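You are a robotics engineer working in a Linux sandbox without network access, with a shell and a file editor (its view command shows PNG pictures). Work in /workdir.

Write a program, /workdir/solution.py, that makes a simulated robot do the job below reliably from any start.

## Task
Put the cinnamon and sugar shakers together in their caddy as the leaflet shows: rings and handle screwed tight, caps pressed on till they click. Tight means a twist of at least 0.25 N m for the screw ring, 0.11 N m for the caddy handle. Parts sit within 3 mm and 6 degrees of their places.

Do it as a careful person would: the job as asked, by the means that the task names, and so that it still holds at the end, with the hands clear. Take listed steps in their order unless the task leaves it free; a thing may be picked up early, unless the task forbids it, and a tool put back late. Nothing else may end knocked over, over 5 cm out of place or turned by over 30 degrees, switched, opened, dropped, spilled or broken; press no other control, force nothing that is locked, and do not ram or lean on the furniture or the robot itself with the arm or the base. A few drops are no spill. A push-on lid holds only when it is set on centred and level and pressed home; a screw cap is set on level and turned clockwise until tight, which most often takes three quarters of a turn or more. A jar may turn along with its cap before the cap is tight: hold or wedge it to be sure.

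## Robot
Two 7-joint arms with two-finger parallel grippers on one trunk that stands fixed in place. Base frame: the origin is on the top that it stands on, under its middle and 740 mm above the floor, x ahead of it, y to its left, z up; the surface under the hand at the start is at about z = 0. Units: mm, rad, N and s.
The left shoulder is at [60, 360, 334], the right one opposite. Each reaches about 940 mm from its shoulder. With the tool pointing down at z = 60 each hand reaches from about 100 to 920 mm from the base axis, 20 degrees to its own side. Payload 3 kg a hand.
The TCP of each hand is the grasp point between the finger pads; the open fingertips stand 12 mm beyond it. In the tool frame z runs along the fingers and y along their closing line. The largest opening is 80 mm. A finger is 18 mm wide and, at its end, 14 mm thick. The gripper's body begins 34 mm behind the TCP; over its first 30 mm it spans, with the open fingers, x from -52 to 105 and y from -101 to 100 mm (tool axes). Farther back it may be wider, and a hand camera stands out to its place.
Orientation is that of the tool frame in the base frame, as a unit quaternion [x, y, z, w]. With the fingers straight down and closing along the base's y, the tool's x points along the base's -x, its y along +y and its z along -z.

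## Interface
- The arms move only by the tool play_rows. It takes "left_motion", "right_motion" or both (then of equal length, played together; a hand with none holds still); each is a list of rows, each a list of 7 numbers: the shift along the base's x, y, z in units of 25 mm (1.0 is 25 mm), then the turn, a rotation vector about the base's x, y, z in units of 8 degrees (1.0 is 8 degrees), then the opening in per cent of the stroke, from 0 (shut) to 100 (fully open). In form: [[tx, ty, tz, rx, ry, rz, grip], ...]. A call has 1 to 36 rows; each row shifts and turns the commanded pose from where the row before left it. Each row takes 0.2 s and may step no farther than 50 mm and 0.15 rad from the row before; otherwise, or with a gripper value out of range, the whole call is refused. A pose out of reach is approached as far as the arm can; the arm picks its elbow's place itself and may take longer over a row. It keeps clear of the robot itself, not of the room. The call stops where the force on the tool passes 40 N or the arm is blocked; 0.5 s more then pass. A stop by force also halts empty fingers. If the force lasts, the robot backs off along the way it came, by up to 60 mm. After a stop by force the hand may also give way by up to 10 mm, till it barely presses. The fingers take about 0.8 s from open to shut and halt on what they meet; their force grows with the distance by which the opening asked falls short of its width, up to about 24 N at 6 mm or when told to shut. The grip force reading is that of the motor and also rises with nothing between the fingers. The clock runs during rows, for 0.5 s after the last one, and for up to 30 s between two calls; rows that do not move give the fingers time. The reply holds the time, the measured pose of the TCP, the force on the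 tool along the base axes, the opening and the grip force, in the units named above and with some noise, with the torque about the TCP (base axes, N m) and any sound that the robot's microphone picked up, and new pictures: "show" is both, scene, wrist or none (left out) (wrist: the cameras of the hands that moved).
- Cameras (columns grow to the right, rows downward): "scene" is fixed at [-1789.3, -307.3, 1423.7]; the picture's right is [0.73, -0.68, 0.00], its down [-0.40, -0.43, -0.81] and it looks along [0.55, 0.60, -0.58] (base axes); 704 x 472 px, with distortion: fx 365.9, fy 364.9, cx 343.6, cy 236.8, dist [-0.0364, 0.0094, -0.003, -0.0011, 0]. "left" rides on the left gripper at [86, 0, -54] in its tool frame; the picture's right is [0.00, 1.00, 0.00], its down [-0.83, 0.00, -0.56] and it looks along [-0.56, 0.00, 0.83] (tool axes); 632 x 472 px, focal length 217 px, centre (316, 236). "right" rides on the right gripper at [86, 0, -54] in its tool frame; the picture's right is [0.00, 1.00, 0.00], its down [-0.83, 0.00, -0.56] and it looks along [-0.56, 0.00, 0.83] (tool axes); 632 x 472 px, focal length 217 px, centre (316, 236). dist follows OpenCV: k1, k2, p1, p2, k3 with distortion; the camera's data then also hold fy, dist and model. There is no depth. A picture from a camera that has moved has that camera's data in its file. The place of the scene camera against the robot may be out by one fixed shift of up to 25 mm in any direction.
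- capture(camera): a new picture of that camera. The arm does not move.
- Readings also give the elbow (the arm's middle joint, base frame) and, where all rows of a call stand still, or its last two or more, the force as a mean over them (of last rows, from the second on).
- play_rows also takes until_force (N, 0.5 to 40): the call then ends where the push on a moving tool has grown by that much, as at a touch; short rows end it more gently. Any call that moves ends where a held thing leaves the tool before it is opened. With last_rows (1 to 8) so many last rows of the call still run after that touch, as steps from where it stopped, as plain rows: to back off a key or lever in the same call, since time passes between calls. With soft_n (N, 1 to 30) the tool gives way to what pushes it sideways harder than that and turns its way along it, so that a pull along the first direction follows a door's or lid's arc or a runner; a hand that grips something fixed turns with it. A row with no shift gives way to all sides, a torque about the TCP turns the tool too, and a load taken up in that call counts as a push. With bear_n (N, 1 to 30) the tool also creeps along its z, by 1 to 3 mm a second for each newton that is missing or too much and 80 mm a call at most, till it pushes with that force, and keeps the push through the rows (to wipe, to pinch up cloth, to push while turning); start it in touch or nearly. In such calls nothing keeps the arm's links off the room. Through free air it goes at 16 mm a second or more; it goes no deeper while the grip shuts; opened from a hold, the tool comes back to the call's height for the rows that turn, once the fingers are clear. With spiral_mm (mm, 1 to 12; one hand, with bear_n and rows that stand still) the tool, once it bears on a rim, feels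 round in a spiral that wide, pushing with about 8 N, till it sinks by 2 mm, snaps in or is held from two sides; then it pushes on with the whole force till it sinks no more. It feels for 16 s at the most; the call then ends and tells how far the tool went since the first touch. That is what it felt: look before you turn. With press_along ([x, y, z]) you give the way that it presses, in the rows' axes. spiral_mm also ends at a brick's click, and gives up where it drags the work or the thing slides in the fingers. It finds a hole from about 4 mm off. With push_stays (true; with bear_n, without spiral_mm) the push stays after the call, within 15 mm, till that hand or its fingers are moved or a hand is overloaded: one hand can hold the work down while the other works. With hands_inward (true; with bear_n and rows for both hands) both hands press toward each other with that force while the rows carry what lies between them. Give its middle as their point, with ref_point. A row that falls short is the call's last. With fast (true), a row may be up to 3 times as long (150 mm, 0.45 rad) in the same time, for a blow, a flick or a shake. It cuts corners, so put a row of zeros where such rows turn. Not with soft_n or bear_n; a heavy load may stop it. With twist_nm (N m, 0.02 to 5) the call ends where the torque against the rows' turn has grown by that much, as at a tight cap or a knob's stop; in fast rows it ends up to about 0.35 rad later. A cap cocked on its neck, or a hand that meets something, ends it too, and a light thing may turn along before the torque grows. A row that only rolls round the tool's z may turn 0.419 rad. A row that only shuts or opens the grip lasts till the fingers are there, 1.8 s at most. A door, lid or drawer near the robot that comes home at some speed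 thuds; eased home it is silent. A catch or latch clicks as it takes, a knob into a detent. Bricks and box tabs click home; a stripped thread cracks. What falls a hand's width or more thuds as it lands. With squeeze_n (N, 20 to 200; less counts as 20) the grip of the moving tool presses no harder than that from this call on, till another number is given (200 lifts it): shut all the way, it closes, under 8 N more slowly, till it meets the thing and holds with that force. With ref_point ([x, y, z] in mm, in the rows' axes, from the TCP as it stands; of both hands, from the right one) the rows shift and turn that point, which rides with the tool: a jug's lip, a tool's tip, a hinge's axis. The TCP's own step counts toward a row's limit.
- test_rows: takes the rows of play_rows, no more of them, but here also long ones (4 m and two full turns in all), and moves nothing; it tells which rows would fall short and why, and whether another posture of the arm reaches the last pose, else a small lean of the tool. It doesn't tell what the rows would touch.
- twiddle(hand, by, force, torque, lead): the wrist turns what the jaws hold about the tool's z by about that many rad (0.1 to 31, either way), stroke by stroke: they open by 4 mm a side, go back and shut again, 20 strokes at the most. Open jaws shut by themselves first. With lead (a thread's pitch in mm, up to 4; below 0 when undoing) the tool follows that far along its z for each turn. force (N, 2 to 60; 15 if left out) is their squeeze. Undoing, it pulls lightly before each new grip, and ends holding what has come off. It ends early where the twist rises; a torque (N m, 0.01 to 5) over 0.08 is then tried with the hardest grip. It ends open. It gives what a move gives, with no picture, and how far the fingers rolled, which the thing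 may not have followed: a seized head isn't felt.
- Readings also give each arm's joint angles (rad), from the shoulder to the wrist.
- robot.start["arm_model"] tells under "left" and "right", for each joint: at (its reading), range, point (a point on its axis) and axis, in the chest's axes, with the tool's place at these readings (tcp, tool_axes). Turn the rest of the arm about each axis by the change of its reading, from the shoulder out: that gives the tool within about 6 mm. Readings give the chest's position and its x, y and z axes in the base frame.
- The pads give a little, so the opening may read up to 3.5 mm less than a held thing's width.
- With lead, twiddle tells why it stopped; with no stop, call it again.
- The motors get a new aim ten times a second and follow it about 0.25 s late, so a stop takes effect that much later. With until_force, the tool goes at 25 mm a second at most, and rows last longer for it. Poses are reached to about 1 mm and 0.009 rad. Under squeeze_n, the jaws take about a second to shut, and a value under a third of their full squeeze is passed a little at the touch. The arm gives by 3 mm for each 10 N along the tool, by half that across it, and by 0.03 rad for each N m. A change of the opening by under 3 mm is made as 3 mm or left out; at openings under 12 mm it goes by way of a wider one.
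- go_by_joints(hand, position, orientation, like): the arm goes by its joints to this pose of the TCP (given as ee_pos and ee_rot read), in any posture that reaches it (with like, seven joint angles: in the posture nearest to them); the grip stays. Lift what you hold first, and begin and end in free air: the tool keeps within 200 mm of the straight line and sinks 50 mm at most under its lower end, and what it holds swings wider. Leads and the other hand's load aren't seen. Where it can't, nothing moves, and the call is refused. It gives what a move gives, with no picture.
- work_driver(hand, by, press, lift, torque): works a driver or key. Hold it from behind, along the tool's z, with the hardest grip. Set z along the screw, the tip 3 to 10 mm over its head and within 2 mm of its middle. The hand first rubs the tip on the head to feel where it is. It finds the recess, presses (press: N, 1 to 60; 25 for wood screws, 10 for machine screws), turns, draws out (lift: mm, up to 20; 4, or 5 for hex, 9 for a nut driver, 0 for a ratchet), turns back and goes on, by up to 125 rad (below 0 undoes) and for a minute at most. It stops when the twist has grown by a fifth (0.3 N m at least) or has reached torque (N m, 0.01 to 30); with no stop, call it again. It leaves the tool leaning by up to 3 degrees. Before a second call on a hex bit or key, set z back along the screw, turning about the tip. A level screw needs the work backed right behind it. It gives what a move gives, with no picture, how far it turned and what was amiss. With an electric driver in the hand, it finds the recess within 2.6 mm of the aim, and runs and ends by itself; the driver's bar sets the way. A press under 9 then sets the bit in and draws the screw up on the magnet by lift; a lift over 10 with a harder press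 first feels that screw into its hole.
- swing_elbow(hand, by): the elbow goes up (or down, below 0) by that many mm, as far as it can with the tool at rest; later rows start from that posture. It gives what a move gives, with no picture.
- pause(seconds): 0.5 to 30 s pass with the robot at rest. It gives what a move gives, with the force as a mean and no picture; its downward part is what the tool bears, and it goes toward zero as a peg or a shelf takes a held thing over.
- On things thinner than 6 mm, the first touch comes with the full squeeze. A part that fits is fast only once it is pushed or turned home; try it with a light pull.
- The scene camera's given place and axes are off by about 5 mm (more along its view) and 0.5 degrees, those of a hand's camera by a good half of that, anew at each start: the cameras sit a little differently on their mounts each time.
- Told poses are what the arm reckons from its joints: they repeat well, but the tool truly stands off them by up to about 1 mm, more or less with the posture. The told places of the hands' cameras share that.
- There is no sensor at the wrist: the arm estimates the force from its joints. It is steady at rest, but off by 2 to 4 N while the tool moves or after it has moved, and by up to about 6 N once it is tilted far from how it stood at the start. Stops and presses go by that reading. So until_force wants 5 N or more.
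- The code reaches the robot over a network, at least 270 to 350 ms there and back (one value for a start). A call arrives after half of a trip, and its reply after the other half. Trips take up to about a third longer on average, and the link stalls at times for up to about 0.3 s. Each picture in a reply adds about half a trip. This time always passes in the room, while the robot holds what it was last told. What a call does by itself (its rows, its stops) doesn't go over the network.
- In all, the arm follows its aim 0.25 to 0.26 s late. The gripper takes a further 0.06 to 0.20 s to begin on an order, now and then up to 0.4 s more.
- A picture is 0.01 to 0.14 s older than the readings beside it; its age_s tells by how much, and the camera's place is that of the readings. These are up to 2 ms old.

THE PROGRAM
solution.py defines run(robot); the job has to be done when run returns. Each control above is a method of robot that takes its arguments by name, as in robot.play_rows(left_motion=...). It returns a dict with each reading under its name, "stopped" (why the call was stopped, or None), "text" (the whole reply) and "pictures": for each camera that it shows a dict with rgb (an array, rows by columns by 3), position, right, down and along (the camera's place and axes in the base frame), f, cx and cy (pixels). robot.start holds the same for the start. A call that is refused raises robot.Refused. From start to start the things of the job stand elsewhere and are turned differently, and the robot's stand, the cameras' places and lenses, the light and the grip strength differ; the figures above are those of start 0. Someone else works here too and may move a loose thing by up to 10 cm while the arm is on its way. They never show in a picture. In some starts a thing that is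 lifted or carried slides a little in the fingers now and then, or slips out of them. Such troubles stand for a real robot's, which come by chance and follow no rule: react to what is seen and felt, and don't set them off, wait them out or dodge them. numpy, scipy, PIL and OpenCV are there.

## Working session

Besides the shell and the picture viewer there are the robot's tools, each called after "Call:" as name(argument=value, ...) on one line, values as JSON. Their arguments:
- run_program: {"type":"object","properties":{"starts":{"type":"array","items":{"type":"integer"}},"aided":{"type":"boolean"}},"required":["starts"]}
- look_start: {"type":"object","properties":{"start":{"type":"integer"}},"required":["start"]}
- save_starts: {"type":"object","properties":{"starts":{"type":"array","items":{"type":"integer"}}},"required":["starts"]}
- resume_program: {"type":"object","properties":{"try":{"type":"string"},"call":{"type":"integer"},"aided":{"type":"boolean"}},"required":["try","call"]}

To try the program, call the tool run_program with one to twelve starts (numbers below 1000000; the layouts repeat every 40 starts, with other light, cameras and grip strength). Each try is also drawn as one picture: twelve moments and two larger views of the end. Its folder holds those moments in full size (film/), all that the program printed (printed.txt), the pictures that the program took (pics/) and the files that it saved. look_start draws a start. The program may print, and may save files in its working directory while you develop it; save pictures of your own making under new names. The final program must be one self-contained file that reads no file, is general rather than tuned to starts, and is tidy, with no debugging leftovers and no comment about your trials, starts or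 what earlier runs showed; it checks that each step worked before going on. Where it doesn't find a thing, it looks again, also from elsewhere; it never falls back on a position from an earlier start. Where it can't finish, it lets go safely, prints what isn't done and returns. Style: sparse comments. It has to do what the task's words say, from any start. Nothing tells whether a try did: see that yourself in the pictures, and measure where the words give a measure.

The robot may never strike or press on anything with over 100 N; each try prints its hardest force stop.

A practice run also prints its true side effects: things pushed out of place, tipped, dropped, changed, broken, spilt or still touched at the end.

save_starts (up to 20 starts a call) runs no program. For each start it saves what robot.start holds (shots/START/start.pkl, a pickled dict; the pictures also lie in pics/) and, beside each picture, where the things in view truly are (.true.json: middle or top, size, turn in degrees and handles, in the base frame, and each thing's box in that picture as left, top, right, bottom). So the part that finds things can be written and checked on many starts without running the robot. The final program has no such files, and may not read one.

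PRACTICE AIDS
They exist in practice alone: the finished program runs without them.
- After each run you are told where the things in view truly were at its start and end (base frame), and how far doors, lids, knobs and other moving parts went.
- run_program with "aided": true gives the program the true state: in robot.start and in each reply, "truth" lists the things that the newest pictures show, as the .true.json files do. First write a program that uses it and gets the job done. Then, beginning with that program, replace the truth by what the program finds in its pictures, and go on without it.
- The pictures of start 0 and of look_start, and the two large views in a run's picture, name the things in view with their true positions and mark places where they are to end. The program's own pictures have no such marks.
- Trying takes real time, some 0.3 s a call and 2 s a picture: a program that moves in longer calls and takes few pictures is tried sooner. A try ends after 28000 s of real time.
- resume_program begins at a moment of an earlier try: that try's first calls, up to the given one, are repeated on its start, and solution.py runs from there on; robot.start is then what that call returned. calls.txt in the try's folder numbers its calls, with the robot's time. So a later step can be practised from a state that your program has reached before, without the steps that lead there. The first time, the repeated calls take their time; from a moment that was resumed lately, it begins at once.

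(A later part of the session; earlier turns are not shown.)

```bash
cd /workdir && ls && wc -l src/*.py && cat mk.sh res.sh && cat src/a_base.py
```

```text
__pycache__
dev
mk.sh
pics
res.sh
runs
shots
solution.py
src
start0
tab.py
   374 src/a_base.py
   410 src/b_eye.py
   130 src/c_hand.py
   446 src/d_plan.py
   218 src/e_look.py
   444 src/f_job.py
  2022 total
#!/bin/bash
# mk.sh aid | log | final
cd /workdir
case $1 in aid) X="dev/aid.py dev/logs.py";; log) X="dev/logs.py";; *) X="";; esac
cat src/*.py $X > solution.py; [ -z "$X" ] && sed -i "/^ *log(/d" solution.py; true && python3 -m py_compile solution.py
#!/bin/bash
# res.sh RUN CALL body.py
cd /workdir; (cat src/*.py dev/logs.py; echo "RUN,CALL='$1',$2"; cat $3 dev/resume.py) > solution.py; python3 -m py_compile solution.py
"""Assemble the cinnamon and sugar shakers in their caddy, using two arms and their wrist cameras.

Lengths are in mm and angles in rad. A pose is [x, y, z, yaw, tilt]: the jaws always close along
a level line, and a positive tilt swings the fingers from straight down toward the camera's side.
"""
from collections import Counter
from copy import copy
from dataclasses import dataclass, replace
from functools import lru_cache
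from itertools import chain, islice, product
from operator import itemgetter

import cv2
import numpy as np
from scipy.spatial.transform import Rotation

rad = np.radians
norm = np.linalg.norm
first_item = itemgetter(0)
UP = np.array([0., 0., 1.])


class Trouble(Exception):
    """A step did not work out."""


def spin(axis, angle):
    return Rotation.from_rotvec(np.multiply.outer(angle, axis)).as_matrix()


def axes(pose):
    return spin(UP, pose[..., 3]) @ spin((0., 1., 0.), pose[..., 4]) @ np.diag([-1., 1., -1.])


def moved(pose, shift=(0, 0, 0), yaw=0.):
    out = np.array(pose, float)
    out[..., :3] += shift
    out[..., 3] += yaw
    return out


def spaced(goals, step, turn):
    """Poses at most a step and a turn apart that lead from the first goal through the others."""
    poses = []
    for start, goal in zip(goals, goals[1:]):
        count = max(1, np.ceil(norm(goal[:3] - start[:3]) / step), np.ceil(norm(goal[3:] - start[3:]) / turn))
        poses += list(np.linspace(start, goal, int(count) + 1)[1:])
    return np.array(poses)


def heading(angle):
    return np.stack([np.cos(angle), np.sin(angle), np.zeros_like(angle)], -1)


def wrap(angle):
    return (angle + np.pi) % (2 * np.pi) - np.pi


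def circle(radius, z, count=16):
    return radius * heading(np.arange(count) * 2 * np.pi / count) + z * UP


# ---------------------------------------------------------------- the things

@dataclass(frozen=True)
class Kind:
    stack: tuple = ()   # solid discs (radius, from z, to z) above its foot
    block: tuple = ()   # half length, half width and height, if it is a block
    rims: tuple = ()    # sharp circles (radius, z, x)
    bands: tuple = ()   # finer circles, which tell its ends apart when it lies on its side
    rests: tuple = ()   # pitches in degrees at which it may lie after a fall
    grip: float = 0     # height at which it is held
    width: float = 0    # opening of the jaws on it
    opening: float = 0  # opening of the jaws round it
    sag: float = 4      # how far it may slide down in the jaws and still be held firmly
    seat: float = 0     # height of its foot once it is set in its place
    entry: float = 0    # how far above that it can catch

    @property
    def height(self):
        return (self.block or self.stack[-1])[2]


WELL_OFFSET, WELL_RADIUS, STUD_TOP = 45., 26.5, 38.
RING_HOME, RING_PITCH = 78.5, 3.
RIGHTING = rad(82)
HANDLE_STOWED, HANDLE_HOME, HANDLE_PITCH = 5., 25.5, 1.25
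KNOB_HEIGHT, KNOB_WIDTH = 131., 28.
JAR = Kind(((25, 0, 70), (24, 70, 82)), rims=((24, 82, 0), (21.2, 82, 0), (25, 0, 0)),
           bands=((25, 20, 0), (25, 24, 0), (25, 61, 0), (25, 66, 0)),
           rests=(90, 180), grip=60, width=50, opening=67, sag=22, seat=8, entry=18)
SIEVE = Kind(((21, 0, 6), (24, 6, 8), (18.3, 8, 21.5), (16.6, 21.5, 23)),
             rims=((24, 8, 0), (18.3, 21.5, 0), (16.6, 23.2, 0), (18.4, 8, 0), (20.8, 0, 0), (23.9, 6, 0)),
             rests=(113, 180), grip=21, width=36, opening=56, seat=84, entry=6)
RING = Kind(((27.8, 0, 15),), rims=((27.8, 15, 0), (19.4, 14.7, 0), (27.6, 0, 0), (24.6, 0, 0)),
            rests=(90, 180), grip=14.5, width=56, opening=73, seat=83, entry=24)
CAP = Kind(((22, 0, 16),), rims=((21.9, 15.7, 0), (22, 0, 0), (19, 0, 0)), bands=((22, 12.5, 0),),
           rests=(90, 180), grip=14.5, width=44, opening=61, seat=96, entry=11)
HANDLE = Kind(((6, 0, 18), (4.6, 18, 123), (13.8, 123, 140.3), (9, 140.3, 143)),
              rims=((13.7, 140.3, 0), (13.6, 123, 0)),
              rests=(76, 86.5, 100), grip=112, width=9.5, opening=45, seat=30, entry=8)
HOLDER = Kind(block=(25, 25, 30), rims=((10, 30, 0),))
CADDY = Kind(block=(82, 38, 26), rims=((WELL_RADIUS, 26, -WELL_OFFSET), (WELL_RADIUS, 26, WELL_OFFSET)),
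             grip=24, width=37, opening=54)


@lru_cache
def sharp_edges(kind, lying):
    """Points on the rims and corners, and the tangents there."""
    points, tangents = [np.empty((0, 3))], [np.empty((0, 3))]
    for radius, z, x in kind.rims + kind.bands * lying:
        points.append(circle(radius, z, 48) + [x, 0, 0])
        tangents.append(np.roll(circle(1, 0, 48), -12, axis=0))
    if kind.block:
        corners = np.array([[-1, -1, 1], [1, -1, 1], [1, 1, 1], [-1, 1, 1]]) * kind.block
        for corner, following in zip(corners, np.roll(corners, 1, axis=0)):
            for end in (following, corner * [1, 1, 0]):
                length = norm(end - corner)
                points.append(np.linspace(corner, end, int(length / 4))[1:-1])
                tangents.append(0 * points[-1] + (end - corner) / length)
    return np.vstack(points), np.vstack(tangents)


@dataclass(eq=False)
class Thing:
    """Its pos is the middle of its foot; its pitch leans its axis from upright toward its yaw."""
    name: str
    kind: Kind
    pos: np.ndarray
    yaw: float = 0.
    pitch: float = 0.
    on: "Thing" = None

    @property
    def frame(self):
        cos, sin, up, out = np.cos(self.yaw), np.sin(self.yaw), np.cos(self.pitch), np.sin(self.pitch)
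        return np.array([[cos * up, -sin, cos * out], [sin * up, cos, sin * out], [-out, 0, up]])

    @property
    def axis(self):
        return self.frame[:, 2]

    @property
    def middle(self):
        return self.pos + self.axis * self.kind.height / 2

    @property
    def base(self):
        return self if self.on is None else self.on.base

    @property
    def lying(self):
        return bool(0 < self.pitch < np.pi)

    @property
    def lift(self):
        """How far it has to rise before it may move sideways."""
        return 14 + self.kind.sag + (0 if self.on is None else 25 if self.on.kind is HOLDER else self.kind.entry)

    def laid(self, point, pitch):
        """A copy that rests on the table at that pitch, with its middle over the point."""
        thing = Thing(self.name, self.kind, 0 * UP, self.yaw, pitch)
        thing.pos = np.r_[(point - thing.middle)[:2], -thing.outline()[:, 2].min()]
        return thing

    def righted(self, point):
        """A copy over the point that is as near to upright as one turn of the wrist gets it."""
        return self.laid(point, max(0., self.pitch - RIGHTING))

    def prisms(self):
        """Rows of x, y, yaw, half length, half width, rounding, top, taper."""
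        rows, axis = [], self.axis
        up, out = abs(axis[2]), np.hypot(*axis[:2])
        for radius, low, high in self.kind.stack:
            (x, y, z), half = self.pos + axis * (low + high) / 2, (high - low) / 2
            rows.append((x, y, self.yaw, half * out, radius * (1 - up), radius * up, z + half * up + radius * out, 0))
        if self.kind.block:
            rows.append((*self.pos[:2], self.yaw, *self.kind.block[:2], 0, self.kind.block[2], 0))
        if self.kind is CADDY:
            rows.append((*self.pos[:2], 0, 0, 0, 3, STUD_TOP, 0))
        return rows

    def outline(self):
        """Points on its skin, from its foot, in the base's axes."""
        if self.kind.block:
            return np.mgrid[-1:1:13j, -1:1:7j, 0:1:2j].reshape(3, -1).T * self.kind.block @ self.frame.T
        return np.vstack([circle(radius, z, 12) for radius, low, high in self.kind.stack
                          for z in np.linspace(low, high, int(high - low) // 25 + 2)]) @ self.frame.T

    def edges(self, eye):
        """Points and tangents of its sharp edges and of its contours as seen from the eye, in its own frame."""
        points, tangents = ([part] for part in sharp_edges(self.kind, self.lying))
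        x, y, _ = (eye - self.pos) @ self.frame
        for radius, low, high in self.kind.stack:
            if np.hypot(x, y) > 1.5 * radius:
                for side in np.array([-1, 1]) * np.arccos(radius / np.hypot(x, y)):
                    points.append(radius * heading(np.arctan2(y, x) + side) + np.outer(np.arange(low + 3, high - 2, 4), UP))
                    tangents.append(0 * points[-1] + UP)
        points, tangents = np.vstack(points), np.vstack(tangents)
        if self.kind is HANDLE and not self.pitch:
            sharp = (points[:, 2] < 140) | ((points[:, :2] * ([x, y] - points[:, :2])).sum(1) < 0)
            return points[sharp], tangents[sharp]
        return points, tangents

    def hides(self, points, eye):
        """Which of the points it hides from the eye."""
        start, ray = (points - self.pos) @ self.frame, (eye - points) @ self.frame + 1e-9
        hidden = np.zeros(len(points), bool)
        for radius, low, high in self.kind.stack:
            enter, leave = np.sort((np.array([[low + .3], [high - .3]]) - start[:, 2]) / ray[:, 2], axis=0).clip(0, 1)
            nearest = np.clip(-(start * ray)[:, :2].sum(1) / (ray ** 2)[:, :2].sum(1), enter, leave)
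            hidden |= (leave > enter) & (norm((start + nearest[:, None] * ray)[:, :2], axis=1) < radius - .3)
        if self.kind.block:
            high = np.array(self.kind.block) - .3
            enter, leave = np.sort([(high * [-1, -1, 0] - start) / ray, (high - start) / ray], axis=0).clip(0, 1)
            hidden |= leave.min(1) > enter.max(1)
        return hidden

    def rests_on(self, other):
        return self.on is not None and (self.on is other or self.on.rests_on(other))


def prism_gap(points, prisms):
    gap = np.full(points.shape[:-1], np.inf, np.float32)
    px, py, pz = np.moveaxis(points.astype(np.float32), -1, 0)
    for x, y, yaw, length, width, rounding, top, taper in np.float32(prisms):
        cos, sin = np.cos(yaw), np.sin(yaw)
        u = np.abs((px - x) * cos + (py - y) * sin) - length + taper * np.minimum(pz, top)
        v = np.abs((py - y) * cos - (px - x) * sin) - width
        side = np.hypot(np.maximum(u, 0), np.maximum(v, 0)) + np.minimum(np.maximum(u, v), 0) - rounding
        above = pz - top
        gap = np.minimum(gap, np.hypot(np.maximum(side, 0), np.maximum(above, 0))
                         + np.minimum(np.maximum(side, above), 0))
    return gap


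class Room:
    """What the hands have to keep clear of."""
    CORNER, SHAPE, CELL = np.array([-60., -800., 0.]), (360, 900), 2.
    CHART = CORNER + CELL * np.moveaxis(np.indices((*SHAPE, 1))[..., 0], 0, -1)
    CLUTTER_EDGE, CLUTTER_TOP = 14, 42

    def __init__(self):
        self.things = {}
        self.fixed = [(0, 0, 0, 0, 0, 50, 100, 0), (5, 0, 0, 75, 26, 0, 130, 0),
                      (-5, 0, 0, 0, 0, 24, 900, 0), (790, 0, 0, 100, 2000, 0, 2000, 0)]
        for y in (-360, 360):
            self.fixed += [(60, y, 0, 0, 0, 74, 50, 0), (60, y, 0, 0, 0, 62, 390, 0),
                           (-10, y, 0, 80, 95, 0, 70, 0)]
        self.leaflets, self.sheets = [], []
        self.clutter = np.full(self.SHAPE, 1e3)

    @classmethod
    def window(cls, point, radius):
        """The part of the chart round a point."""
        middle = ((point - cls.CORNER)[:2] / cls.CELL).clip(0, cls.SHAPE).astype(int)
        return tuple(slice(max(0, at - int(radius / cls.CELL)), at + int(radius / cls.CELL)) for at in middle)

    def add_leaflet(self, foot, yaw):
        x, y, _ = foot + 137 * heading(yaw)
        self.leaflets.append((x, y, yaw, 139, 212, 0, 267, .51))
        corners = np.array([[depth, side, z] for depth, z in ((0, 0), (137, 265), (274, 0)) for side in (-210, 210)])
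        self.sheets.append(foot + corners @ spin(UP, yaw).T)

    def mark_clutter(self, bare):
        """Whatever is neither bare table nor known is kept clear of as well, as a heap that is low at its edge."""
        unknown = (bare < .25) & (prism_gap(self.CHART, self.fixed + self.leaflets) > 45)
        unknown = cv2.morphologyEx(np.uint8(unknown), cv2.MORPH_OPEN, np.ones((4, 4), np.uint8))
        outside, inside = (cv2.distanceTransform(part, cv2.DIST_L2, 5) for part in (1 - unknown, unknown))
        self.clutter = self.CELL * (outside - inside)

    def gap(self, points, skip=()):
        """Distance of each point from the nearest obstacle, the table aside."""
        prisms = [row for t in self.things.values() if t not in skip for row in t.prisms()]
        cell = np.clip(((points - self.CORNER)[..., :2] / self.CELL + .5).astype(int), 0, np.array(self.SHAPE) - 1)
        beside = self.clutter[cell[..., 0], cell[..., 1]]
        above = points[..., 2] - np.clip(-beside, self.CLUTTER_EDGE, self.CLUTTER_TOP)
        clutter = np.hypot(np.maximum(beside, 0), np.maximum(above, 0))
        return np.minimum(prism_gap(points, self.fixed + self.leaflets + prisms), clutter)


# ---------------------------------------------------------------- the robot's shape

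HAND_BOXES = np.array([
    [[-21, -103, -100], [21, 103, -34]], [[-33, -38, -112], [33, 38, -75]],
    [[-55, -17, -82], [-20, 17, -43]], [[75, -14, -80], [109, 14, -47]],
    [[25, -14, -100], [80, 14, -68]], [[-25, -95, -160], [25, 95, -112]]], float)


def finger_points(opening):
    z = np.array([12, 4, -4, -12, -20, -28.])
    outer = np.interp(z, [-25, 0, 12], [30, 16, 14])
    one = np.vstack([np.c_[x + 0 * z, opening / 2 + share * outer, z] for x in (-9, 9) for share in (0, .5, 1)])
    return np.stack([one, one * [1, -1, 1]])


@lru_cache
def hand_points(opening):
    skin = [finger_points(opening).reshape(-1, 3)]
    for low, high in HAND_BOXES:
        ticks = [np.linspace(a, b, int(np.ceil((b - a) / 19)) + 1) for a, b in zip(low, high)]
        grid = np.stack(np.meshgrid(*ticks), -1).reshape(-1, 3)
        skin.append(grid[((grid == low) | (grid == high)).any(1)])
    return np.vstack(skin)


def placed(points, poses):
    """Points of the tool's frame, in the base's, for each pose."""
    return points @ np.swapaxes(axes(poses), -1, -2) + poses[..., None, :3]


def ball_gap(points, centres, radii):
    return (norm(points[..., :, None, :] - centres[..., None, :, :], axis=-1) - radii).min(-1)


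class Arm:
    RADII = np.array([75, 65, 65, 65, 72, 62, 60, 58, 58, 58, 58, 56, 50.])
    UPPER, LOWER = slice(0, 4), slice(4, None)

    def __init__(self, start, side):
        model = start["arm_model"][side]
        chest, origin = np.array(start["chest axes"]).T, np.array(start["chest position"])
        self.at = np.array(model["at"])
        self.low, self.high = np.array(model["range"]).T
        self.points = np.array(model["point"]) @ chest.T + origin
        self.joints = np.array(model["axis"]) @ chest.T
        self.joints /= norm(self.joints, axis=1, keepdims=True)
        self.tcp = chest @ model["tcp"] + origin
        self.tool = Rotation.from_matrix(chest @ np.array(model["tool_axes"]).T).as_matrix()
        self.base = self.points[0] * [1, 1, 0]
        self.sense = np.sign(self.joints[0, 2])

    def bearing(self, point):
        return np.arctan2(point[..., 1] - self.base[1], point[..., 0] - self.base[0])

    def forward(self, q):
        rot, shift = np.tile(np.eye(3), (len(q), 1, 1)), np.zeros((len(q), 3))
        points, joints = [], []
        for i in range(7):
            points.append(rot @ self.points[i] + shift)
            joints.append(rot @ self.joints[i])
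            rot = rot @ spin(self.joints[i], q[:, i] - self.at[i])
            shift = points[-1] - rot @ self.points[i]
        return rot @ self.tcp + shift, rot @ self.tool, np.stack(points, 1), np.stack(joints, 1)

    def solve(self, poses, q=None, steps=45):
        """Joint angles for the poses, and which of them are reached well inside the joints' ranges."""
        want = axes(poses)
        if q is None:
            bearing = self.bearing(poses[:, :3] - 150 * want[:, :, 2])
            q = np.tile([0, 0, 0, 2.1, 0, 1.1, 0.], (len(poses), 1))
            q[:, 0], q[:, 6] = self.sense * bearing, self.sense * (bearing - poses[:, 3])
        middle, half = (self.low + self.high) / 2, (self.high - self.low) / 2
        for step in range(steps):
            tcp, tool, points, joints = self.forward(q)
            error = np.c_[(poses[:, :3] - tcp) / 400, Rotation.from_matrix(want @ tool.swapaxes(1, 2)).as_rotvec()]
            jac_t = np.concatenate([np.cross(joints, tcp[:, None] - points) / 400, joints], 2)
            jac = jac_t.swapaxes(1, 2)
            ease = (-.25 * ((q - middle) / half) ** 7 * (step < steps - 8))[..., None]
            change = (jac_t @ np.linalg.solve(jac @ jac_t + 1e-3 * np.eye(6), error[..., None] - jac @ ease)
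                      + ease)[..., 0]
            q = np.clip(q + change / np.maximum(1, np.abs(change).max(1, keepdims=True) / .4), self.low, self.high)
        inside = np.minimum(q - self.low, self.high - q) > [.15, .1, .15, .05, .15, .15, .3]
        return q, (norm(error, axis=1) < .004) & inside.all(1) & (q[:, 3] > .65)

    def balls(self, q):
        """Centres of the spheres that wrap the links."""
        tcp, tool, points, joints = self.forward(q)
        shoulder, upper, elbow, wrist = (points[:, i] for i in (1, 2, 3, 5))
        centres = [shoulder + (upper - shoulder) * k for k in (0, .3, .6, .9)]
        centres += [elbow + (wrist - elbow) * k for k in (0, .25, .5, .75)]
        centres += [wrist + 60 * joints[:, 5], wrist - 60 * joints[:, 5], wrist]
        centres += [tcp - back * tool[:, :, 2] for back in (207, 150)]
        return np.stack(centres, 1)
```

```bash
cd /workdir && cat src/c_hand.py
```

```text
# ---------------------------------------------------------------- moving a hand

class Hand:
    """One arm and its gripper. Rows are relative, so the commanded pose is kept track of here."""

    def __init__(self, robot, side, readings):
        self.robot, self.side, self.readings = robot, side, readings
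        self.arm = Arm(readings, side)
        self.mount = np.zeros(6)
        self.grip = 80.
        self.load = None
        self.heard_click = False
        self.take_bearings()

    def read(self, what):
        return np.array(self.readings[f"{self.side}_{what}"], float)

    @property
    def q(self):
        return self.read("joint angles")

    @property
    def tcp(self):
        return self.read("ee_pos")

    @property
    def opening(self):
        return float(self.read("opening"))

    @property
    def tool(self):
        return Rotation.from_quat(self.read("ee_rot")).as_matrix()

    def take_bearings(self):
        """Take the pose from the readings; the wrist's joint tells how far round the yaw has gone."""
        self.pose = np.r_[self.tcp, self.arm.bearing(self.tcp) - self.arm.sense * self.q[6], 0]
        self.settle(1)

    def settle(self, share):
        """Draw the commanded pose toward the measured one."""
        if share == 1:
            self.aim = self.tool
        else:
            off = Rotation.from_matrix(self.tool @ self.aim.T).as_rotvec()
            self.aim = Rotation.from_rotvec(share * off).as_matrix() @ self.aim
        across = self.aim[:, 1]
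        yaw = self.pose[3] + wrap(np.arctan2(-across[0], across[1]) - self.pose[3])
        tilt = np.arctan2(-self.aim[:, 2] @ heading(yaw), -self.aim[2, 2])
        self.pose = np.r_[self.pose[:3] + share * (self.tcp - self.pose[:3]), yaw, tilt]

    def rows(self, poses):
        shifts = np.diff(np.vstack([self.pose[:3], poses[:, :3]]), axis=0)
        tools = np.concatenate([self.aim[None], axes(poses)])
        turns = Rotation.from_matrix(tools[1:] @ tools[:-1].swapaxes(1, 2)).as_rotvec()
        return np.c_[shifts / 25, turns / rad(8), np.full(len(poses), self.grip / .8)].tolist()

    def play(self, rows, **options):
        reply = self.robot.play_rows(**{f"{self.side}_motion": rows}, **options)
        self.readings.update(reply)
        self.heard_click |= any(line.startswith("heard") and ("snap" in line or "click" in line)
                                for line in reply["text"].splitlines())
        return reply

    def still(self, count, **options):
        return self.play([[0] * 6 + [self.grip / .8]] * count, **options)

    def move(self, *goals, step=40., turn=.12, free=True, **options):
        """Go through the goals; returns why the robot stopped short, or None."""
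        poses = spaced([self.pose, *goals], step, turn)
        for part in np.array_split(poses, -(-len(poses) // 36)):
            stopped = self.play(self.rows(part), **options)["stopped"]
            if stopped:
                self.pose = part[norm((part - np.r_[self.tcp, 0, 0])[:, :3], axis=1).argmin()].copy()
                self.settle(1)
                return stopped
            self.pose, self.aim = part[-1].copy(), axes(part[-1])
            if free:
                self.settle(.3 if norm(self.tcp - self.pose[:3]) < 2.5 else 1)
        return None

    def travel(self, *goals, **options):
        """A move through free air, which must arrive."""
        stopped = self.move(*goals, **options)
        if stopped or norm(self.tcp - goals[-1][:3]) > 15:
            raise Trouble(f"the {self.side} hand did not arrive: {stopped or 'out of reach'}")

    def can_follow(self, *goals):
        poses = spaced([self.pose, *goals], 150., .8)
        reply = self.robot.test_rows(**{f"{self.side}_motion": self.rows(poses)})
        return "fall short" not in reply["text"]

    def by_joints(self, pose, q):
        try:
            reply = self.robot.go_by_joints(hand=self.side, position=pose[:3].tolist(), like=q.tolist(),
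                                            orientation=Rotation.from_matrix(axes(pose)).as_quat().tolist())
        except self.robot.Refused:
            return False
        self.readings.update(reply)
        self.pose = pose.copy()
        self.settle(1)
        return not reply["stopped"]

    def jump(self, pose, q):
        """Go by the joints between two high places, a long way in two legs."""
        arm = self.arm
        start, end = arm.bearing(self.pose), arm.bearing(pose)
        if abs(end - start) < rad(75) and self.by_joints(pose, q):
            return True
        bearing = (start + end) / 2
        via = np.r_[arm.base + 440 * heading(bearing) + 400 * UP, bearing - arm.sense * (q[6] + self.q[6]) / 2, 0]
        return self.by_joints(via, arm.solve(via[None])[0][0]) and self.by_joints(pose, q)

    def jaws(self, opening):
        self.grip = float(np.clip(opening, 0, 80))
        self.still(1)
        return self.opening

    def twiddle(self, **options):
        reply = self.robot.twiddle(hand=self.side, **options)
        self.readings.update(reply)
        self.take_bearings()
        log("twiddle", self.tcp, self.q, self.opening, [l for l in reply["text"].splitlines() if not l.startswith(("left_", "right_", "chest", "head", "time"))])
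        return reply["stopped"]

    def look(self):
        reply = self.robot.capture(camera=self.side)
        self.readings.update(reply)
        return View(reply["pictures"][self.side], self)
```

```bash
cd /workdir && cat src/d_plan.py
```

```text
# ---------------------------------------------------------------- planning

YAW_STEP = rad(15)
MIDDLE = np.array([380., 0., 0.])
FINGER_POINTS = finger_points(0).size // 3
HOLD_HEIGHT, TURN_HEIGHT = 60., 96.
RIGHTING_TILTS = rad([0, -12, -22, -26, -28, 45, 48, 55])


def backed(pose, distance):
    """The pose drawn back along the fingers."""
    return moved(pose, -np.asarray(distance, float)[..., None] * axes(pose)[..., 2])


def raised(hand, pose, height):
    """Places at that height to go up to: toward easy reach, straight up, off the other arm, back along the fingers."""
    rise = max(0., height - pose[2])
    out = (pose[:3] - hand.arm.base) * [1, 1, 0]
    wrist = norm((out - 150 * axes(pose)[:, 2])[:2])
    easier = out / norm(out) * np.clip(np.clip(wrist, 360, 640) - wrist, -rise, rise)
    off = (pose[:3] - hand.arm.base * [1, -1, 1]) * [1, 1, 0]
    shifts = [easier, 0, off / norm(off) * min(rise, 150), heading(pose[3]) * rise * np.tan(np.clip(pose[4], -.8, .8))]
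    return [moved(pose, rise * UP + shift) for shift in shifts]


def jaw_widths(part):
    """The opening of the jaws on the part and round it; an upturned sieve offers only its flange."""
    return (48., 65.) if part.kind is SIEVE and part.pitch > rad(150) else (part.kind.width, part.kind.opening)


@dataclass
class Load:
    """A part in the jaws: its foot and its axis in the tool's frame, and how it and the tool stood at the grip."""
    part: Thing
    foot: np.ndarray
    axis: np.ndarray
    origin: Thing
    taken: np.ndarray

    @classmethod
    def of(cls, part, pose):
        tool = axes(pose)
        return cls(part, (part.pos - pose[:3]) @ tool * [1, 0, 1], part.axis @ tool * [1, 0, 1], copy(part), pose.copy())

    def pose(self, foot, yaw, tilt):
        """The tool's pose at that yaw and tilt which puts the part's foot there."""
        pose = np.r_[foot, yaw, tilt]
        return moved(pose, -axes(pose) @ self.foot)

    def landed(self, pose):
        """The part as it comes to rest on the table, if it is let go with the tool at that pose."""
        x, y, z = axes(pose) @ self.axis
        yaw = np.arctan2(y, x) if self.origin.pitch else self.origin.yaw + pose[3] - self.taken[3]
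        pitch = min(rad([0, *self.part.kind.rests]), key=lambda rest: abs(rest - np.arctan2(np.hypot(x, y), z)))
        middle = pose[:3] + axes(pose) @ (self.foot + self.axis * self.part.kind.height / 2)
        return replace(self.part, yaw=yaw).laid(middle, pitch)

    def points(self):
        """Points on the part's skin in the tool's frame, and as many where it would be had it slid down."""
        skin = self.origin.outline()
        return np.vstack([skin, skin - self.part.kind.sag * UP]) @ axes(self.taken) + self.foot


@dataclass
class Stance:
    hand: Hand
    pose: np.ndarray
    q: np.ndarray
    cost: float = 0.

    def guess(self, poses):
        """Joint angles near to those for other poses."""
        arm, q = self.hand.arm, np.tile(self.q, (len(poses), 1))
        swing = arm.bearing(poses) - arm.bearing(self.pose)
        q[:, 0] += arm.sense * swing
        q[:, 6] += arm.sense * (swing - poses[:, 3] + self.pose[3])
        return q

    def gap(self, points):
        """Distance of each point from this arm and its open hand."""
        local = (points - self.pose[:3]) @ axes(self.pose)
        gap = ball_gap(points, self.hand.arm.balls(self.q[None])[0], Arm.RADII)
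        fingers = [[[-9, -52, -8], [9, 52, 12]], [[-9, -66, -34], [9, 66, -8]]]
        for low, high in np.concatenate([HAND_BOXES, fingers]):
            gap = np.minimum(gap, norm(np.maximum(0, np.maximum(low - local, local - high)), axis=-1))
        return gap


class Planner:
    def __init__(self, room, hands):
        self.room, self.hands = room, hands
        self.margin, self.short, self.step, self.tilts = 6., 0., YAW_STEP, rad([0, 15, 30, 45])
        self.parked = {}
        for hand in hands:
            side = np.sign(hand.arm.base[1])
            pose = np.array([310, 890 * side, 420, rad(65) * side, 0])
            self.parked[hand] = Stance(hand, pose, hand.arm.solve(pose[None])[0][0])

    def thorough(self):
        """A planner that searches more finely and goes closer to things."""
        planner = copy(self)
        planner.margin, planner.short, planner.step = 2.5, 5., rad(5)
        planner.tilts = rad([0, 8, -12, 15, -22, 22, 30, 38, 45, 60, 75])
        return planner

    def other(self, hand):
        return self.hands[hand is self.hands[0]]

    @staticmethod
    def gap_to_arm(hand, poses, q, opening, other):
        links = other.gap(hand.arm.balls(q)) - Arm.RADII
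        return np.minimum(other.gap(placed(hand_points(opening), poses)).min(1), links.min(1))

    @staticmethod
    def gap_to_table(points):
        """The fingers may all but touch the table."""
        return points[..., 2] + np.where(np.arange(points.shape[-2]) < FINGER_POINTS, 14, -2)

    def gap_to_shoulders(self, hand, points):
        """Distance from the space round the arms' bases that the robot keeps a hand out of."""
        bases = [(*h.arm.base[:2], 0, 0, 0, 94, 122, 0) for h in self.hands]
        shoulder = self.other(hand).arm.base + np.outer([170, 330, 430], UP)
        return np.minimum(prism_gap(points, bases), ball_gap(points, shoulder, np.array([92, 140, 128])))

    def clearance(self, hand, poses, q, opening, skip=(), other=None):
        points, balls = placed(hand_points(opening), poses), hand.arm.balls(q)
        lower = balls[:, Arm.LOWER]
        links = np.min([self.room.gap(lower), self.gap_to_shoulders(hand, lower), lower[..., 2]], 0)
        gaps = [self.room.gap(points, skip), self.gap_to_shoulders(hand, points), self.gap_to_table(points),
                links - Arm.RADII[Arm.LOWER], ball_gap(points, balls[:, Arm.UPPER], Arm.RADII[Arm.UPPER])]
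        room = np.hstack(gaps).min(1)
        return np.minimum(room, self.gap_to_arm(hand, poses, q, opening, other)) if other else room

    def stances(self, hand, point, tilts, opening, skip=(), step=None, yaws=None, short=0., from_above=False):
        """The ways in which the hand can stand at the point (or short of it, on the side away from its camera) and come there."""
        arm, bearing = hand.arm, hand.arm.bearing(point)
        wrist = np.arange(rad(-225), rad(135), step or self.step) if yaws is None else \
            wrap(arm.sense * (bearing - yaws) + rad(45)) - rad(45)
        poses = np.array([[*point, bearing - arm.sense * w, tilt] for tilt in tilts for w in wrist])
        poses[:, :3] += short * heading(poses[:, 3])
        points = placed(hand_points(opening)[::3], poses)
        poses = poses[np.minimum(self.room.gap(points, skip), points[..., 2] + 14).min(1) > self.margin]
        if not len(poses):
            return []
        q, ok = arm.solve(poses)
        poses, q = poses[ok], q[ok]
        if not len(q):
            return []
        away = moved(poses, 70 * UP) if from_above else backed(poses, 70.)
        q_away, ok = arm.solve(away, q, steps=14)
        room = np.minimum(self.clearance(hand, poses, q, opening, skip),
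                          self.clearance(hand, away, q_away, opening, skip))
        slack = np.minimum(q - arm.low, arm.high - q)
        cost = (np.maximum(0, 18 - room) ** 2 / 30 + 8 * np.maximum(0, .5 - slack).sum(1)
                + 6 * np.maximum(0, 1.2 - q[:, 3]) + np.abs(q[:, 2]) + .5 * np.abs(q[:, 4]))
        found = [Stance(hand, *row) for row in zip(poses, q, cost)]
        return [s for s, good in zip(found, ok & (room > self.margin)) if good]

    def is_clear(self, stance, goals, opening, margin=0., skip=(), other=None, load=None):
        """Whether the arm, in a posture like the stance's, can pass the goals; the margin holds between the ends."""
        hand, poses = stance.hand, np.vstack([goals[0], spaced(goals, 22., .2)])
        q, ok = hand.arm.solve(poses, stance.guess(poses), steps=25)
        if not ok.all():
            return False
        room = self.clearance(hand, poses, q, opening, skip, other)
        if load is not None:
            room = np.minimum(room, self.room.gap(placed(load, poses), skip).min(1))
        from_ends = np.minimum(*[norm(poses[:, :3] - end[:3], axis=1) for end in (goals[0], goals[-1])])
        return (room > np.maximum(self.margin / 2, np.minimum(margin, from_ends / 9))).all()

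    def ascent(self, stance, pose, skip=(), other=None):
        """A free place high over the pose, from which the arm may go by its joints."""
        for top in raised(stance.hand, pose, 400 if pose[4] > .9 else 335):
            if self.is_clear(stance, [pose, top], 72., self.margin, skip, other):
                return top
        return None

    def skims(self, start, goal, part, load):
        """Ways from start to goal that rise only as far as things in the way demand, the lowest first."""
        body = np.vstack([load, hand_points(part.kind.width)[::2]])
        count = int(np.clip(max(norm((goal - start)[:3]) / 25, norm((goal - start)[3:]) / .2), 4, 28))
        shares, lifts = np.linspace(0, 1, count), np.arange(0, 240, 12.)
        across = heading(np.arctan2(*(goal - start)[1::-1]) + np.pi / 2)
        ways = []
        for bulge in (0, 45, -45, 100, -100):
            way = moved(np.linspace(start, goal, count), np.outer(bulge * np.sin(np.pi * shares), across))
            way[:, 2] = min(start[2], goal[2])
            points = placed(body, way)[:, None] + lifts[:, None, None] * UP
            from_ends = np.minimum(*[norm((way - end)[:, :2], axis=1) for end in (start, goal)])
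            blocked = (np.minimum(self.room.gap(points, [part]), points[..., 2]).min(2)
                       < np.clip(from_ends / 8, self.margin / 2 + 2, 15)[:, None])
            floor = way[:, 2] + np.where(blocked, lifts + 12, 0).max(1)
            floor[[0, -1]] = np.maximum(floor[[0, -1]], [start[2], goal[2]])
            apart = norm(way[:, None, :2] - way[:, :2], axis=-1)
            way[:, 2] = (floor - 1.2 * np.maximum(0, apart - 1.2 * np.diag(apart, 1).mean())).max(1)
            drop = placed(load, way)[..., 2].min(1)
            ways.append(((drop + 15 + part.kind.sag).mean() * (np.diag(apart, 1).sum() + 1), way))
        return [way for _, way in sorted(ways, key=first_item)]

    @staticmethod
    def arcs(hand, start, goal):
        """Ways from start to goal round the arm's base, ever higher."""
        arm = hand.arm
        for height in np.arange(start[2] + 20, 380, 40):
            for first, last in zip(raised(hand, start, height), raised(hand, goal, height)):
                way = np.linspace(first, last, 9)
                reach = np.linspace(*[norm((pose[:3] - arm.base)[:2]) for pose in (first, last)], 9)
                way[:, :2] = (arm.base + reach[:, None]
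                              * heading(np.linspace(arm.bearing(first), arm.bearing(last), 9)))[:, :2]
                way[1:, 2] = np.maximum(first[2], last[2] - np.maximum(0, norm((way - last)[1:, :2], axis=1) - 90))
                yield way

    def carry(self, take, start, goal, end, load):
        """The lowest free way from start to goal with the load in hand; it goes on to the end."""
        part, points = load.part, load.points()
        for way in chain(self.skims(start, goal, part, points), self.arcs(take.hand, start, goal)):
            if self.is_clear(take, [start, *way, goal, end], part.kind.width, 12, [part], load=points):
                return [start, *way, goal]
        return None

    def route(self, take, put, part, goal):
        """The way from one stance to a place near the other, from which the camera sees both part and seat."""
        load = Load.of(part, take.pose)
        skin = np.split(load.points(), 2)[0]
        if not goal.on and self.room.gap(placed(skin, put.pose), [part]).min() < 8:
            return None
        landed = load.landed(put.pose)
        if landed.pitch and not any(self.without([part]).transfers(landed, landed.righted(landed.middle))):
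            return None
        height = part.kind.entry + 30 if goal.on else part.lift
        for rise, back in ((0, 40), (0, 0), (25, 40), (75, 40), (75, 0))[3 * (part.kind is HANDLE):]:
            above = moved(put.pose, (height + rise) * UP)
            hover = moved(above, back * bool(goal.on) * heading(put.pose[3]))
            if self.is_clear(put, [hover, above], part.kind.width, 8, [part], load=load.points()):
                return self.carry(take, moved(take.pose, part.lift * UP), hover, above, load)
        return None

    def tower(self, thing):
        """The thing and the round parts under it."""
        return [t for t in self.room.things.values() if t.kind.stack and (t is thing or thing.rests_on(t))]

    @staticmethod
    def grip_point(part, tilt):
        """Where the jaws take the part: on its axis, with the pads clear of the table, a flange or a knob."""
        kind, tips = part.kind, 2 + 12 * np.cos(tilt) + 9 * abs(np.sin(tilt))
        height = max(kind.grip, tips + 7.5 * (kind is SIEVE)) + 4 * (kind is JAR and tilt > rad(20))
        height -= 3.5 * (kind is HANDLE and (part.lying or tilt > rad(40)))
        point = part.pos + part.axis * (min(22, kind.height) if part.pitch > rad(150) else height)
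        return np.r_[point[:2], max(point[2], tips)]

    def takes(self, hand, part, tilt, way_round):
        """Stances that grip the part, across it if it is long or lies on its side."""
        point, yaws, short = self.grip_point(part, tilt), None, self.short * np.sign(tilt)
        if part.kind is CADDY:
            yaws, short = part.yaw + rad([90, 270]), 0.
        elif part.lying:
            point, yaws, short = point + self.short * UP, part.yaw + rad([90 + 90 * way_round]), 0.
        return self.stances(hand, point, [tilt], jaw_widths(part)[1], [part, *self.tower(part)], yaws=yaws, short=short)

    def puts(self, take, part, goal, way_round):
        """Stances that set the part down as the goal shows it, once it is taken so."""
        tilt = take.pose[4] + way_round * (part.pitch - goal.pitch)
        short, _, z, _, _ = Load.of(part, take.pose).pose(goal.pos * UP, 0., tilt)
        return self.stances(take.hand, np.r_[goal.pos[:2], z], [tilt], jaw_widths(part)[1],
                            [part, *(self.tower(goal.on) if goal.on else ())], short=short,
                            yaws=goal.yaw + rad([90, 270]) if part.kind is CADDY else None)

    def transfers(self, part, goal):
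        """Pairs of stances that take the part and set it down at the goal, the better ones of each sort first."""
        waiting, tilts = [], self.tilts if part.pitch == goal.pitch else RIGHTING_TILTS
        for tilt in tilts:
            for hand, way_round in product(self.hands, (1, -1) if part.pitch else (1,)):
                takes = self.takes(hand, part, tilt, way_round)
                puts = takes and self.puts(takes[0], part, goal, way_round)
                pairs = []
                for take in takes:
                    options = [(take.cost + put.cost + 9 * abs(tilt) + .5 * abs(put.q[6] - take.q[6]), take, put)
                               for put in puts if part.kind is not CADDY
                               or abs(np.sin(put.pose[3] - take.pose[3] - goal.yaw + part.yaw)) < .1]
                    pairs += sorted(options, key=first_item)[:1]
                pairs.sort(key=first_item)
                waiting += [(cost + rank, take, put) for rank, (cost, take, put) in enumerate(pairs[:6])]
            waiting.sort(key=first_item)
            while waiting and (tilt == tilts[-1] or waiting[0][0] < 9 * abs(tilt) + 3):
                yield waiting.pop(0)

    def escapes(self, part):
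        """Shifts by which the part can slide on the table, those that end where it is easy to take first."""
        rest, skin = self.without([part]), part.pos + part.outline()
        least, options = min(1., rest.room.gap(skin).min() - 1), []
        for turn, length in product(range(0, 360, 90 if part.lying else 30), (30, 65)):
            shift = length * heading(part.yaw + rad(turn))
            if rest.room.gap(skin + np.linspace(0, shift, 6)[:, None]).min() > least:
                there = replace(part, pos=part.pos + shift)
                easy = any(rest.takes(hand, there, tilt, way_round)
                           for tilt, hand, way_round in product(rad([0, 30]), self.hands, (1, -1)))
                options.append((norm(there.middle - MIDDLE) - 2 * rest.room.gap(there.middle) - 500 * easy, shift))
        return [shift for _, shift in sorted(options, key=first_item)]

    def nips(self, hand, part, opening):
        """Stances that only just get hold of a standing part."""
        if part.kind is CADDY:
            walls = part.pos + np.mgrid[-1:2:2, -1:2:2, 1:2].reshape(3, -1).T * [WELL_OFFSET, 32, CADDY.grip] @ part.frame.T
            return [stance for wall in walls for stance in self.stances(
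                hand, wall, rad([0, 15]), opening, [part], yaws=part.yaw + rad([0, 180]))]
        return [stance for short in (14, 20) for stance in self.stances(
            hand, self.grip_point(part, rad(45)), rad([45, 60]), opening, [part], short=short)]

    def pushes(self, hand, part, shift):
        """Stances with the shut fingertips behind a fallen part."""
        ahead, skin = shift / norm(shift), part.pos + part.outline()
        back = (part.middle + ahead * ((skin - part.middle) @ ahead).min()) * [1, 1, 0]
        for share, off in product((.1, .45, .7), (14, 22)):
            point = back - off * ahead + (12 + share * skin[:, 2].max()) * UP
            yield from self.stances(hand, point, rad([0, 20, -20, 40, 55]), 0., step=rad(20))

    def drags(self, part):
        """Ways to slide a part out of a tight corner: a stance, the pose to go on to, and the opening to come with."""
        opening = 0. if part.lying else 30. if part.kind is CADDY else jaw_widths(part)[1]
        nips = [stance for hand in self.hands for stance in self.nips(hand, part, opening)] if opening else []
        for shift in self.escapes(part)[:8]:
            stances = nips if opening else [stance for hand in self.hands for stance in self.pushes(hand, part, shift)]
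            for stance in sorted(stances, key=lambda s: s.cost + s.pose[2] / 10)[::3][:6]:
                end = moved(stance.pose, shift * (1 + 8 * part.lying / norm(shift)) + UP)
                if self.is_clear(stance, [stance.pose, end, backed(end, 70.)], opening, skip=[part]):
                    yield stance, end, opening

    @staticmethod
    def windows(stances, count, step=YAW_STEP):
        """Runs of so many neighbouring stances, each listed clockwise."""
        stances = sorted(stances, key=lambda s: -s.pose[3])
        runs = [stances[i:i + count] for i in range(len(stances) - count + 1)]
        return [run for run in runs if run[0].pose[3] - run[-1].pose[3] < (count - .5) * step]

    def sweep(self, ring, tower):
        """The cheapest wide run of upright stances for turning the ring."""
        runs = []
        for hand in self.hands:
            stances = self.stances(hand, np.r_[ring.pos[:2], RING.seat + 12], [0], RING.opening, tower)
            runs += [run for count in (5, 7, 9, 11, 13) for run in self.windows(stances, count)]
        return min(runs, key=lambda run: max(s.cost for s in run) + 30 / len(run), default=None)

    def duets(self, jar, skip):
        """A stance that holds the jar from the side with a run of stances that turn its ring, best first."""
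        found, foot, step = [], jar.pos * [1, 1, 0], YAW_STEP / 2
        for holder in self.hands:
            turner = self.other(holder)
            holds = self.stances(holder, foot + UP * HOLD_HEIGHT, rad([83, 76, 68]), 72., skip, step,
                                 short=6., from_above=True)
            turns = holds and self.stances(turner, foot + UP * TURN_HEIGHT, rad([-45, -35, -27, 45, 60]), 68.,
                                           skip, step)
            for hold in sorted(holds, key=lambda s: s.cost)[:30]:
                facing = [s for s in turns if np.sign(s.pose[4]) * np.cos(s.pose[3] - hold.pose[3]) < -.7]
                if len(facing) < 3:
                    continue
                gaps = self.gap_to_arm(turner, np.array([s.pose for s in facing]), np.array([s.q for s in facing]),
                                       68., hold)
                free = [Stance(turner, s.pose, s.q, s.cost + max(0, 13 - gap) ** 2 / 12)
                        for s, gap in zip(facing, gaps) if gap > 5]
                runs = [run for tilt in {s.pose[4] for s in free}
                        for run in self.windows([s for s in free if s.pose[4] == tilt], 3, step)]
                if runs:
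                    run = min(runs, key=lambda run: max(s.cost for s in run))
                    found.append((hold.cost + max(s.cost for s in run), hold, run))
        return sorted(found, key=first_item)

    def imagine(self, things):
        planner = copy(self)
        planner.room = copy(self.room)
        planner.room.things = {t.name: t for t in things}
        return planner

    def without(self, things):
        return self.imagine(t for t in self.room.things.values() if t not in things)

    def loose(self):
        return [t for t in self.room.things.values() if t.kind.stack and t.kind is not HANDLE and t.on is None]

    def in_way(self, points, but=None):
        return [t for t in self.loose() if t is not but and prism_gap(points, t.prisms()).min() < self.margin + 3]

    def station_cost(self, caddy):
        """How hard both rings would be to tighten with the caddy standing so."""
        things = [caddy] + [t for t in self.room.things.values() if t.kind in (HANDLE, HOLDER)]
        towers = []
        for side in (-1, 1):
            well = caddy.pos + side * WELL_OFFSET * heading(caddy.yaw)
            towers.append([Thing(f"{side} {n}", kind, well + UP * foot)
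                           for n, (kind, foot) in enumerate(((JAR, JAR.seat), (SIEVE, SIEVE.seat), (RING, RING_HOME)))])
        planner, worst = self.imagine(things + towers[0] + towers[1]), 0.
        for tower in towers:
            duets = planner.duets(tower[0], tower)
            if len(duets) < 2 or not planner.sweep(tower[2], tower):
                return np.inf
            worst = max(worst, duets[1][0])
        return worst

    def stations(self, caddy):
        """Places for the caddy that leave both hands room, with the parts that lie in the way."""
        loose = self.loose()
        firm = self.without([caddy, *loose])
        handle = self.room.things["handle"].pos
        trials, ranks = [], []
        for x, y, yaw in np.mgrid[260:470:20, -340:350:20, 0:180:20].reshape(3, -1).T:
            trial = Thing("caddy", CADDY, np.array([x, y, 0.]), rad(yaw))
            rim = trial.pos + trial.outline()
            if firm.room.gap(rim).min() < 25:
                continue
            gaps = prism_gap(np.array([t.pos for t in loose]), trial.prisms())
            in_way = [t for t, gap in zip(loose, gaps) if gap < (58 if t.kind is JAR else 44)]
            trials.append((trial, in_way))
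            ranks.append(5 * len(in_way) + max(0, 340 - x) / 20 + abs(y) / 90 + 2 * abs(np.cos(trial.yaw))
                         + max(0, 260 - norm(trial.pos - handle)) / 20
                         + max(0, 90 - prism_gap(rim, self.room.leaflets).min()) / 25)
        ranks, found = np.array(ranks), []
        places = np.array([[*t.pos[:2], 60 * np.cos(2 * t.yaw), 60 * np.sin(2 * t.yaw)] for t, _ in trials])
        for count in range(70):
            best = ranks.argmin()
            trial, in_way = trials[best]
            cost = self.station_cost(trial) + 3 * len(in_way) + max(0, abs(trial.pos[1]) - 120) / 50
            ranks += np.maximum(0, 1 - norm(places - places[best], axis=1) / 70) * (3 if cost > 30 else 1)
            ranks[best] = np.inf
            if np.isfinite(cost):
                found.append((cost, trial, in_way))
            if found and min(f[0] for f in found) < 7 + count / 5:
                break
        return [f[1:] for f in sorted(found, key=first_item)]

    def free_spots(self, part, avoid):
        """Places on the table where the part can be set aside, away from the points to avoid."""
        feet = np.mgrid[150:520:15., -450:560:15., 0:1].reshape(3, -1).T
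        radius = norm((part.pos + part.outline() - part.middle)[:, :2], axis=1).max()
        gap = self.room.gap(feet + UP, [part])
        if len(avoid):
            gap = np.minimum(gap, ball_gap(feet, avoid * [1, 1, 0], 10.))
        easy = np.abs([norm(feet - hand.arm.base, axis=1) - 520 for hand in self.hands])
        rank = (np.maximum(0, 75 - gap + radius) + np.maximum(0, easy - 170).sum(0) / 8
                + np.maximum(0, 150 - self.room.gap(feet + 140 * UP, [part])) / 6 + norm(feet - part.pos, axis=1) / 30)
        rank[gap < radius + 14] = np.inf
        spots = []
        while len(spots) < 8 and np.isfinite(rank.min()):
            spots.append(feet[rank.argmin()])
            rank[norm(feet - spots[-1], axis=1) < 50] = np.inf
        return spots
```

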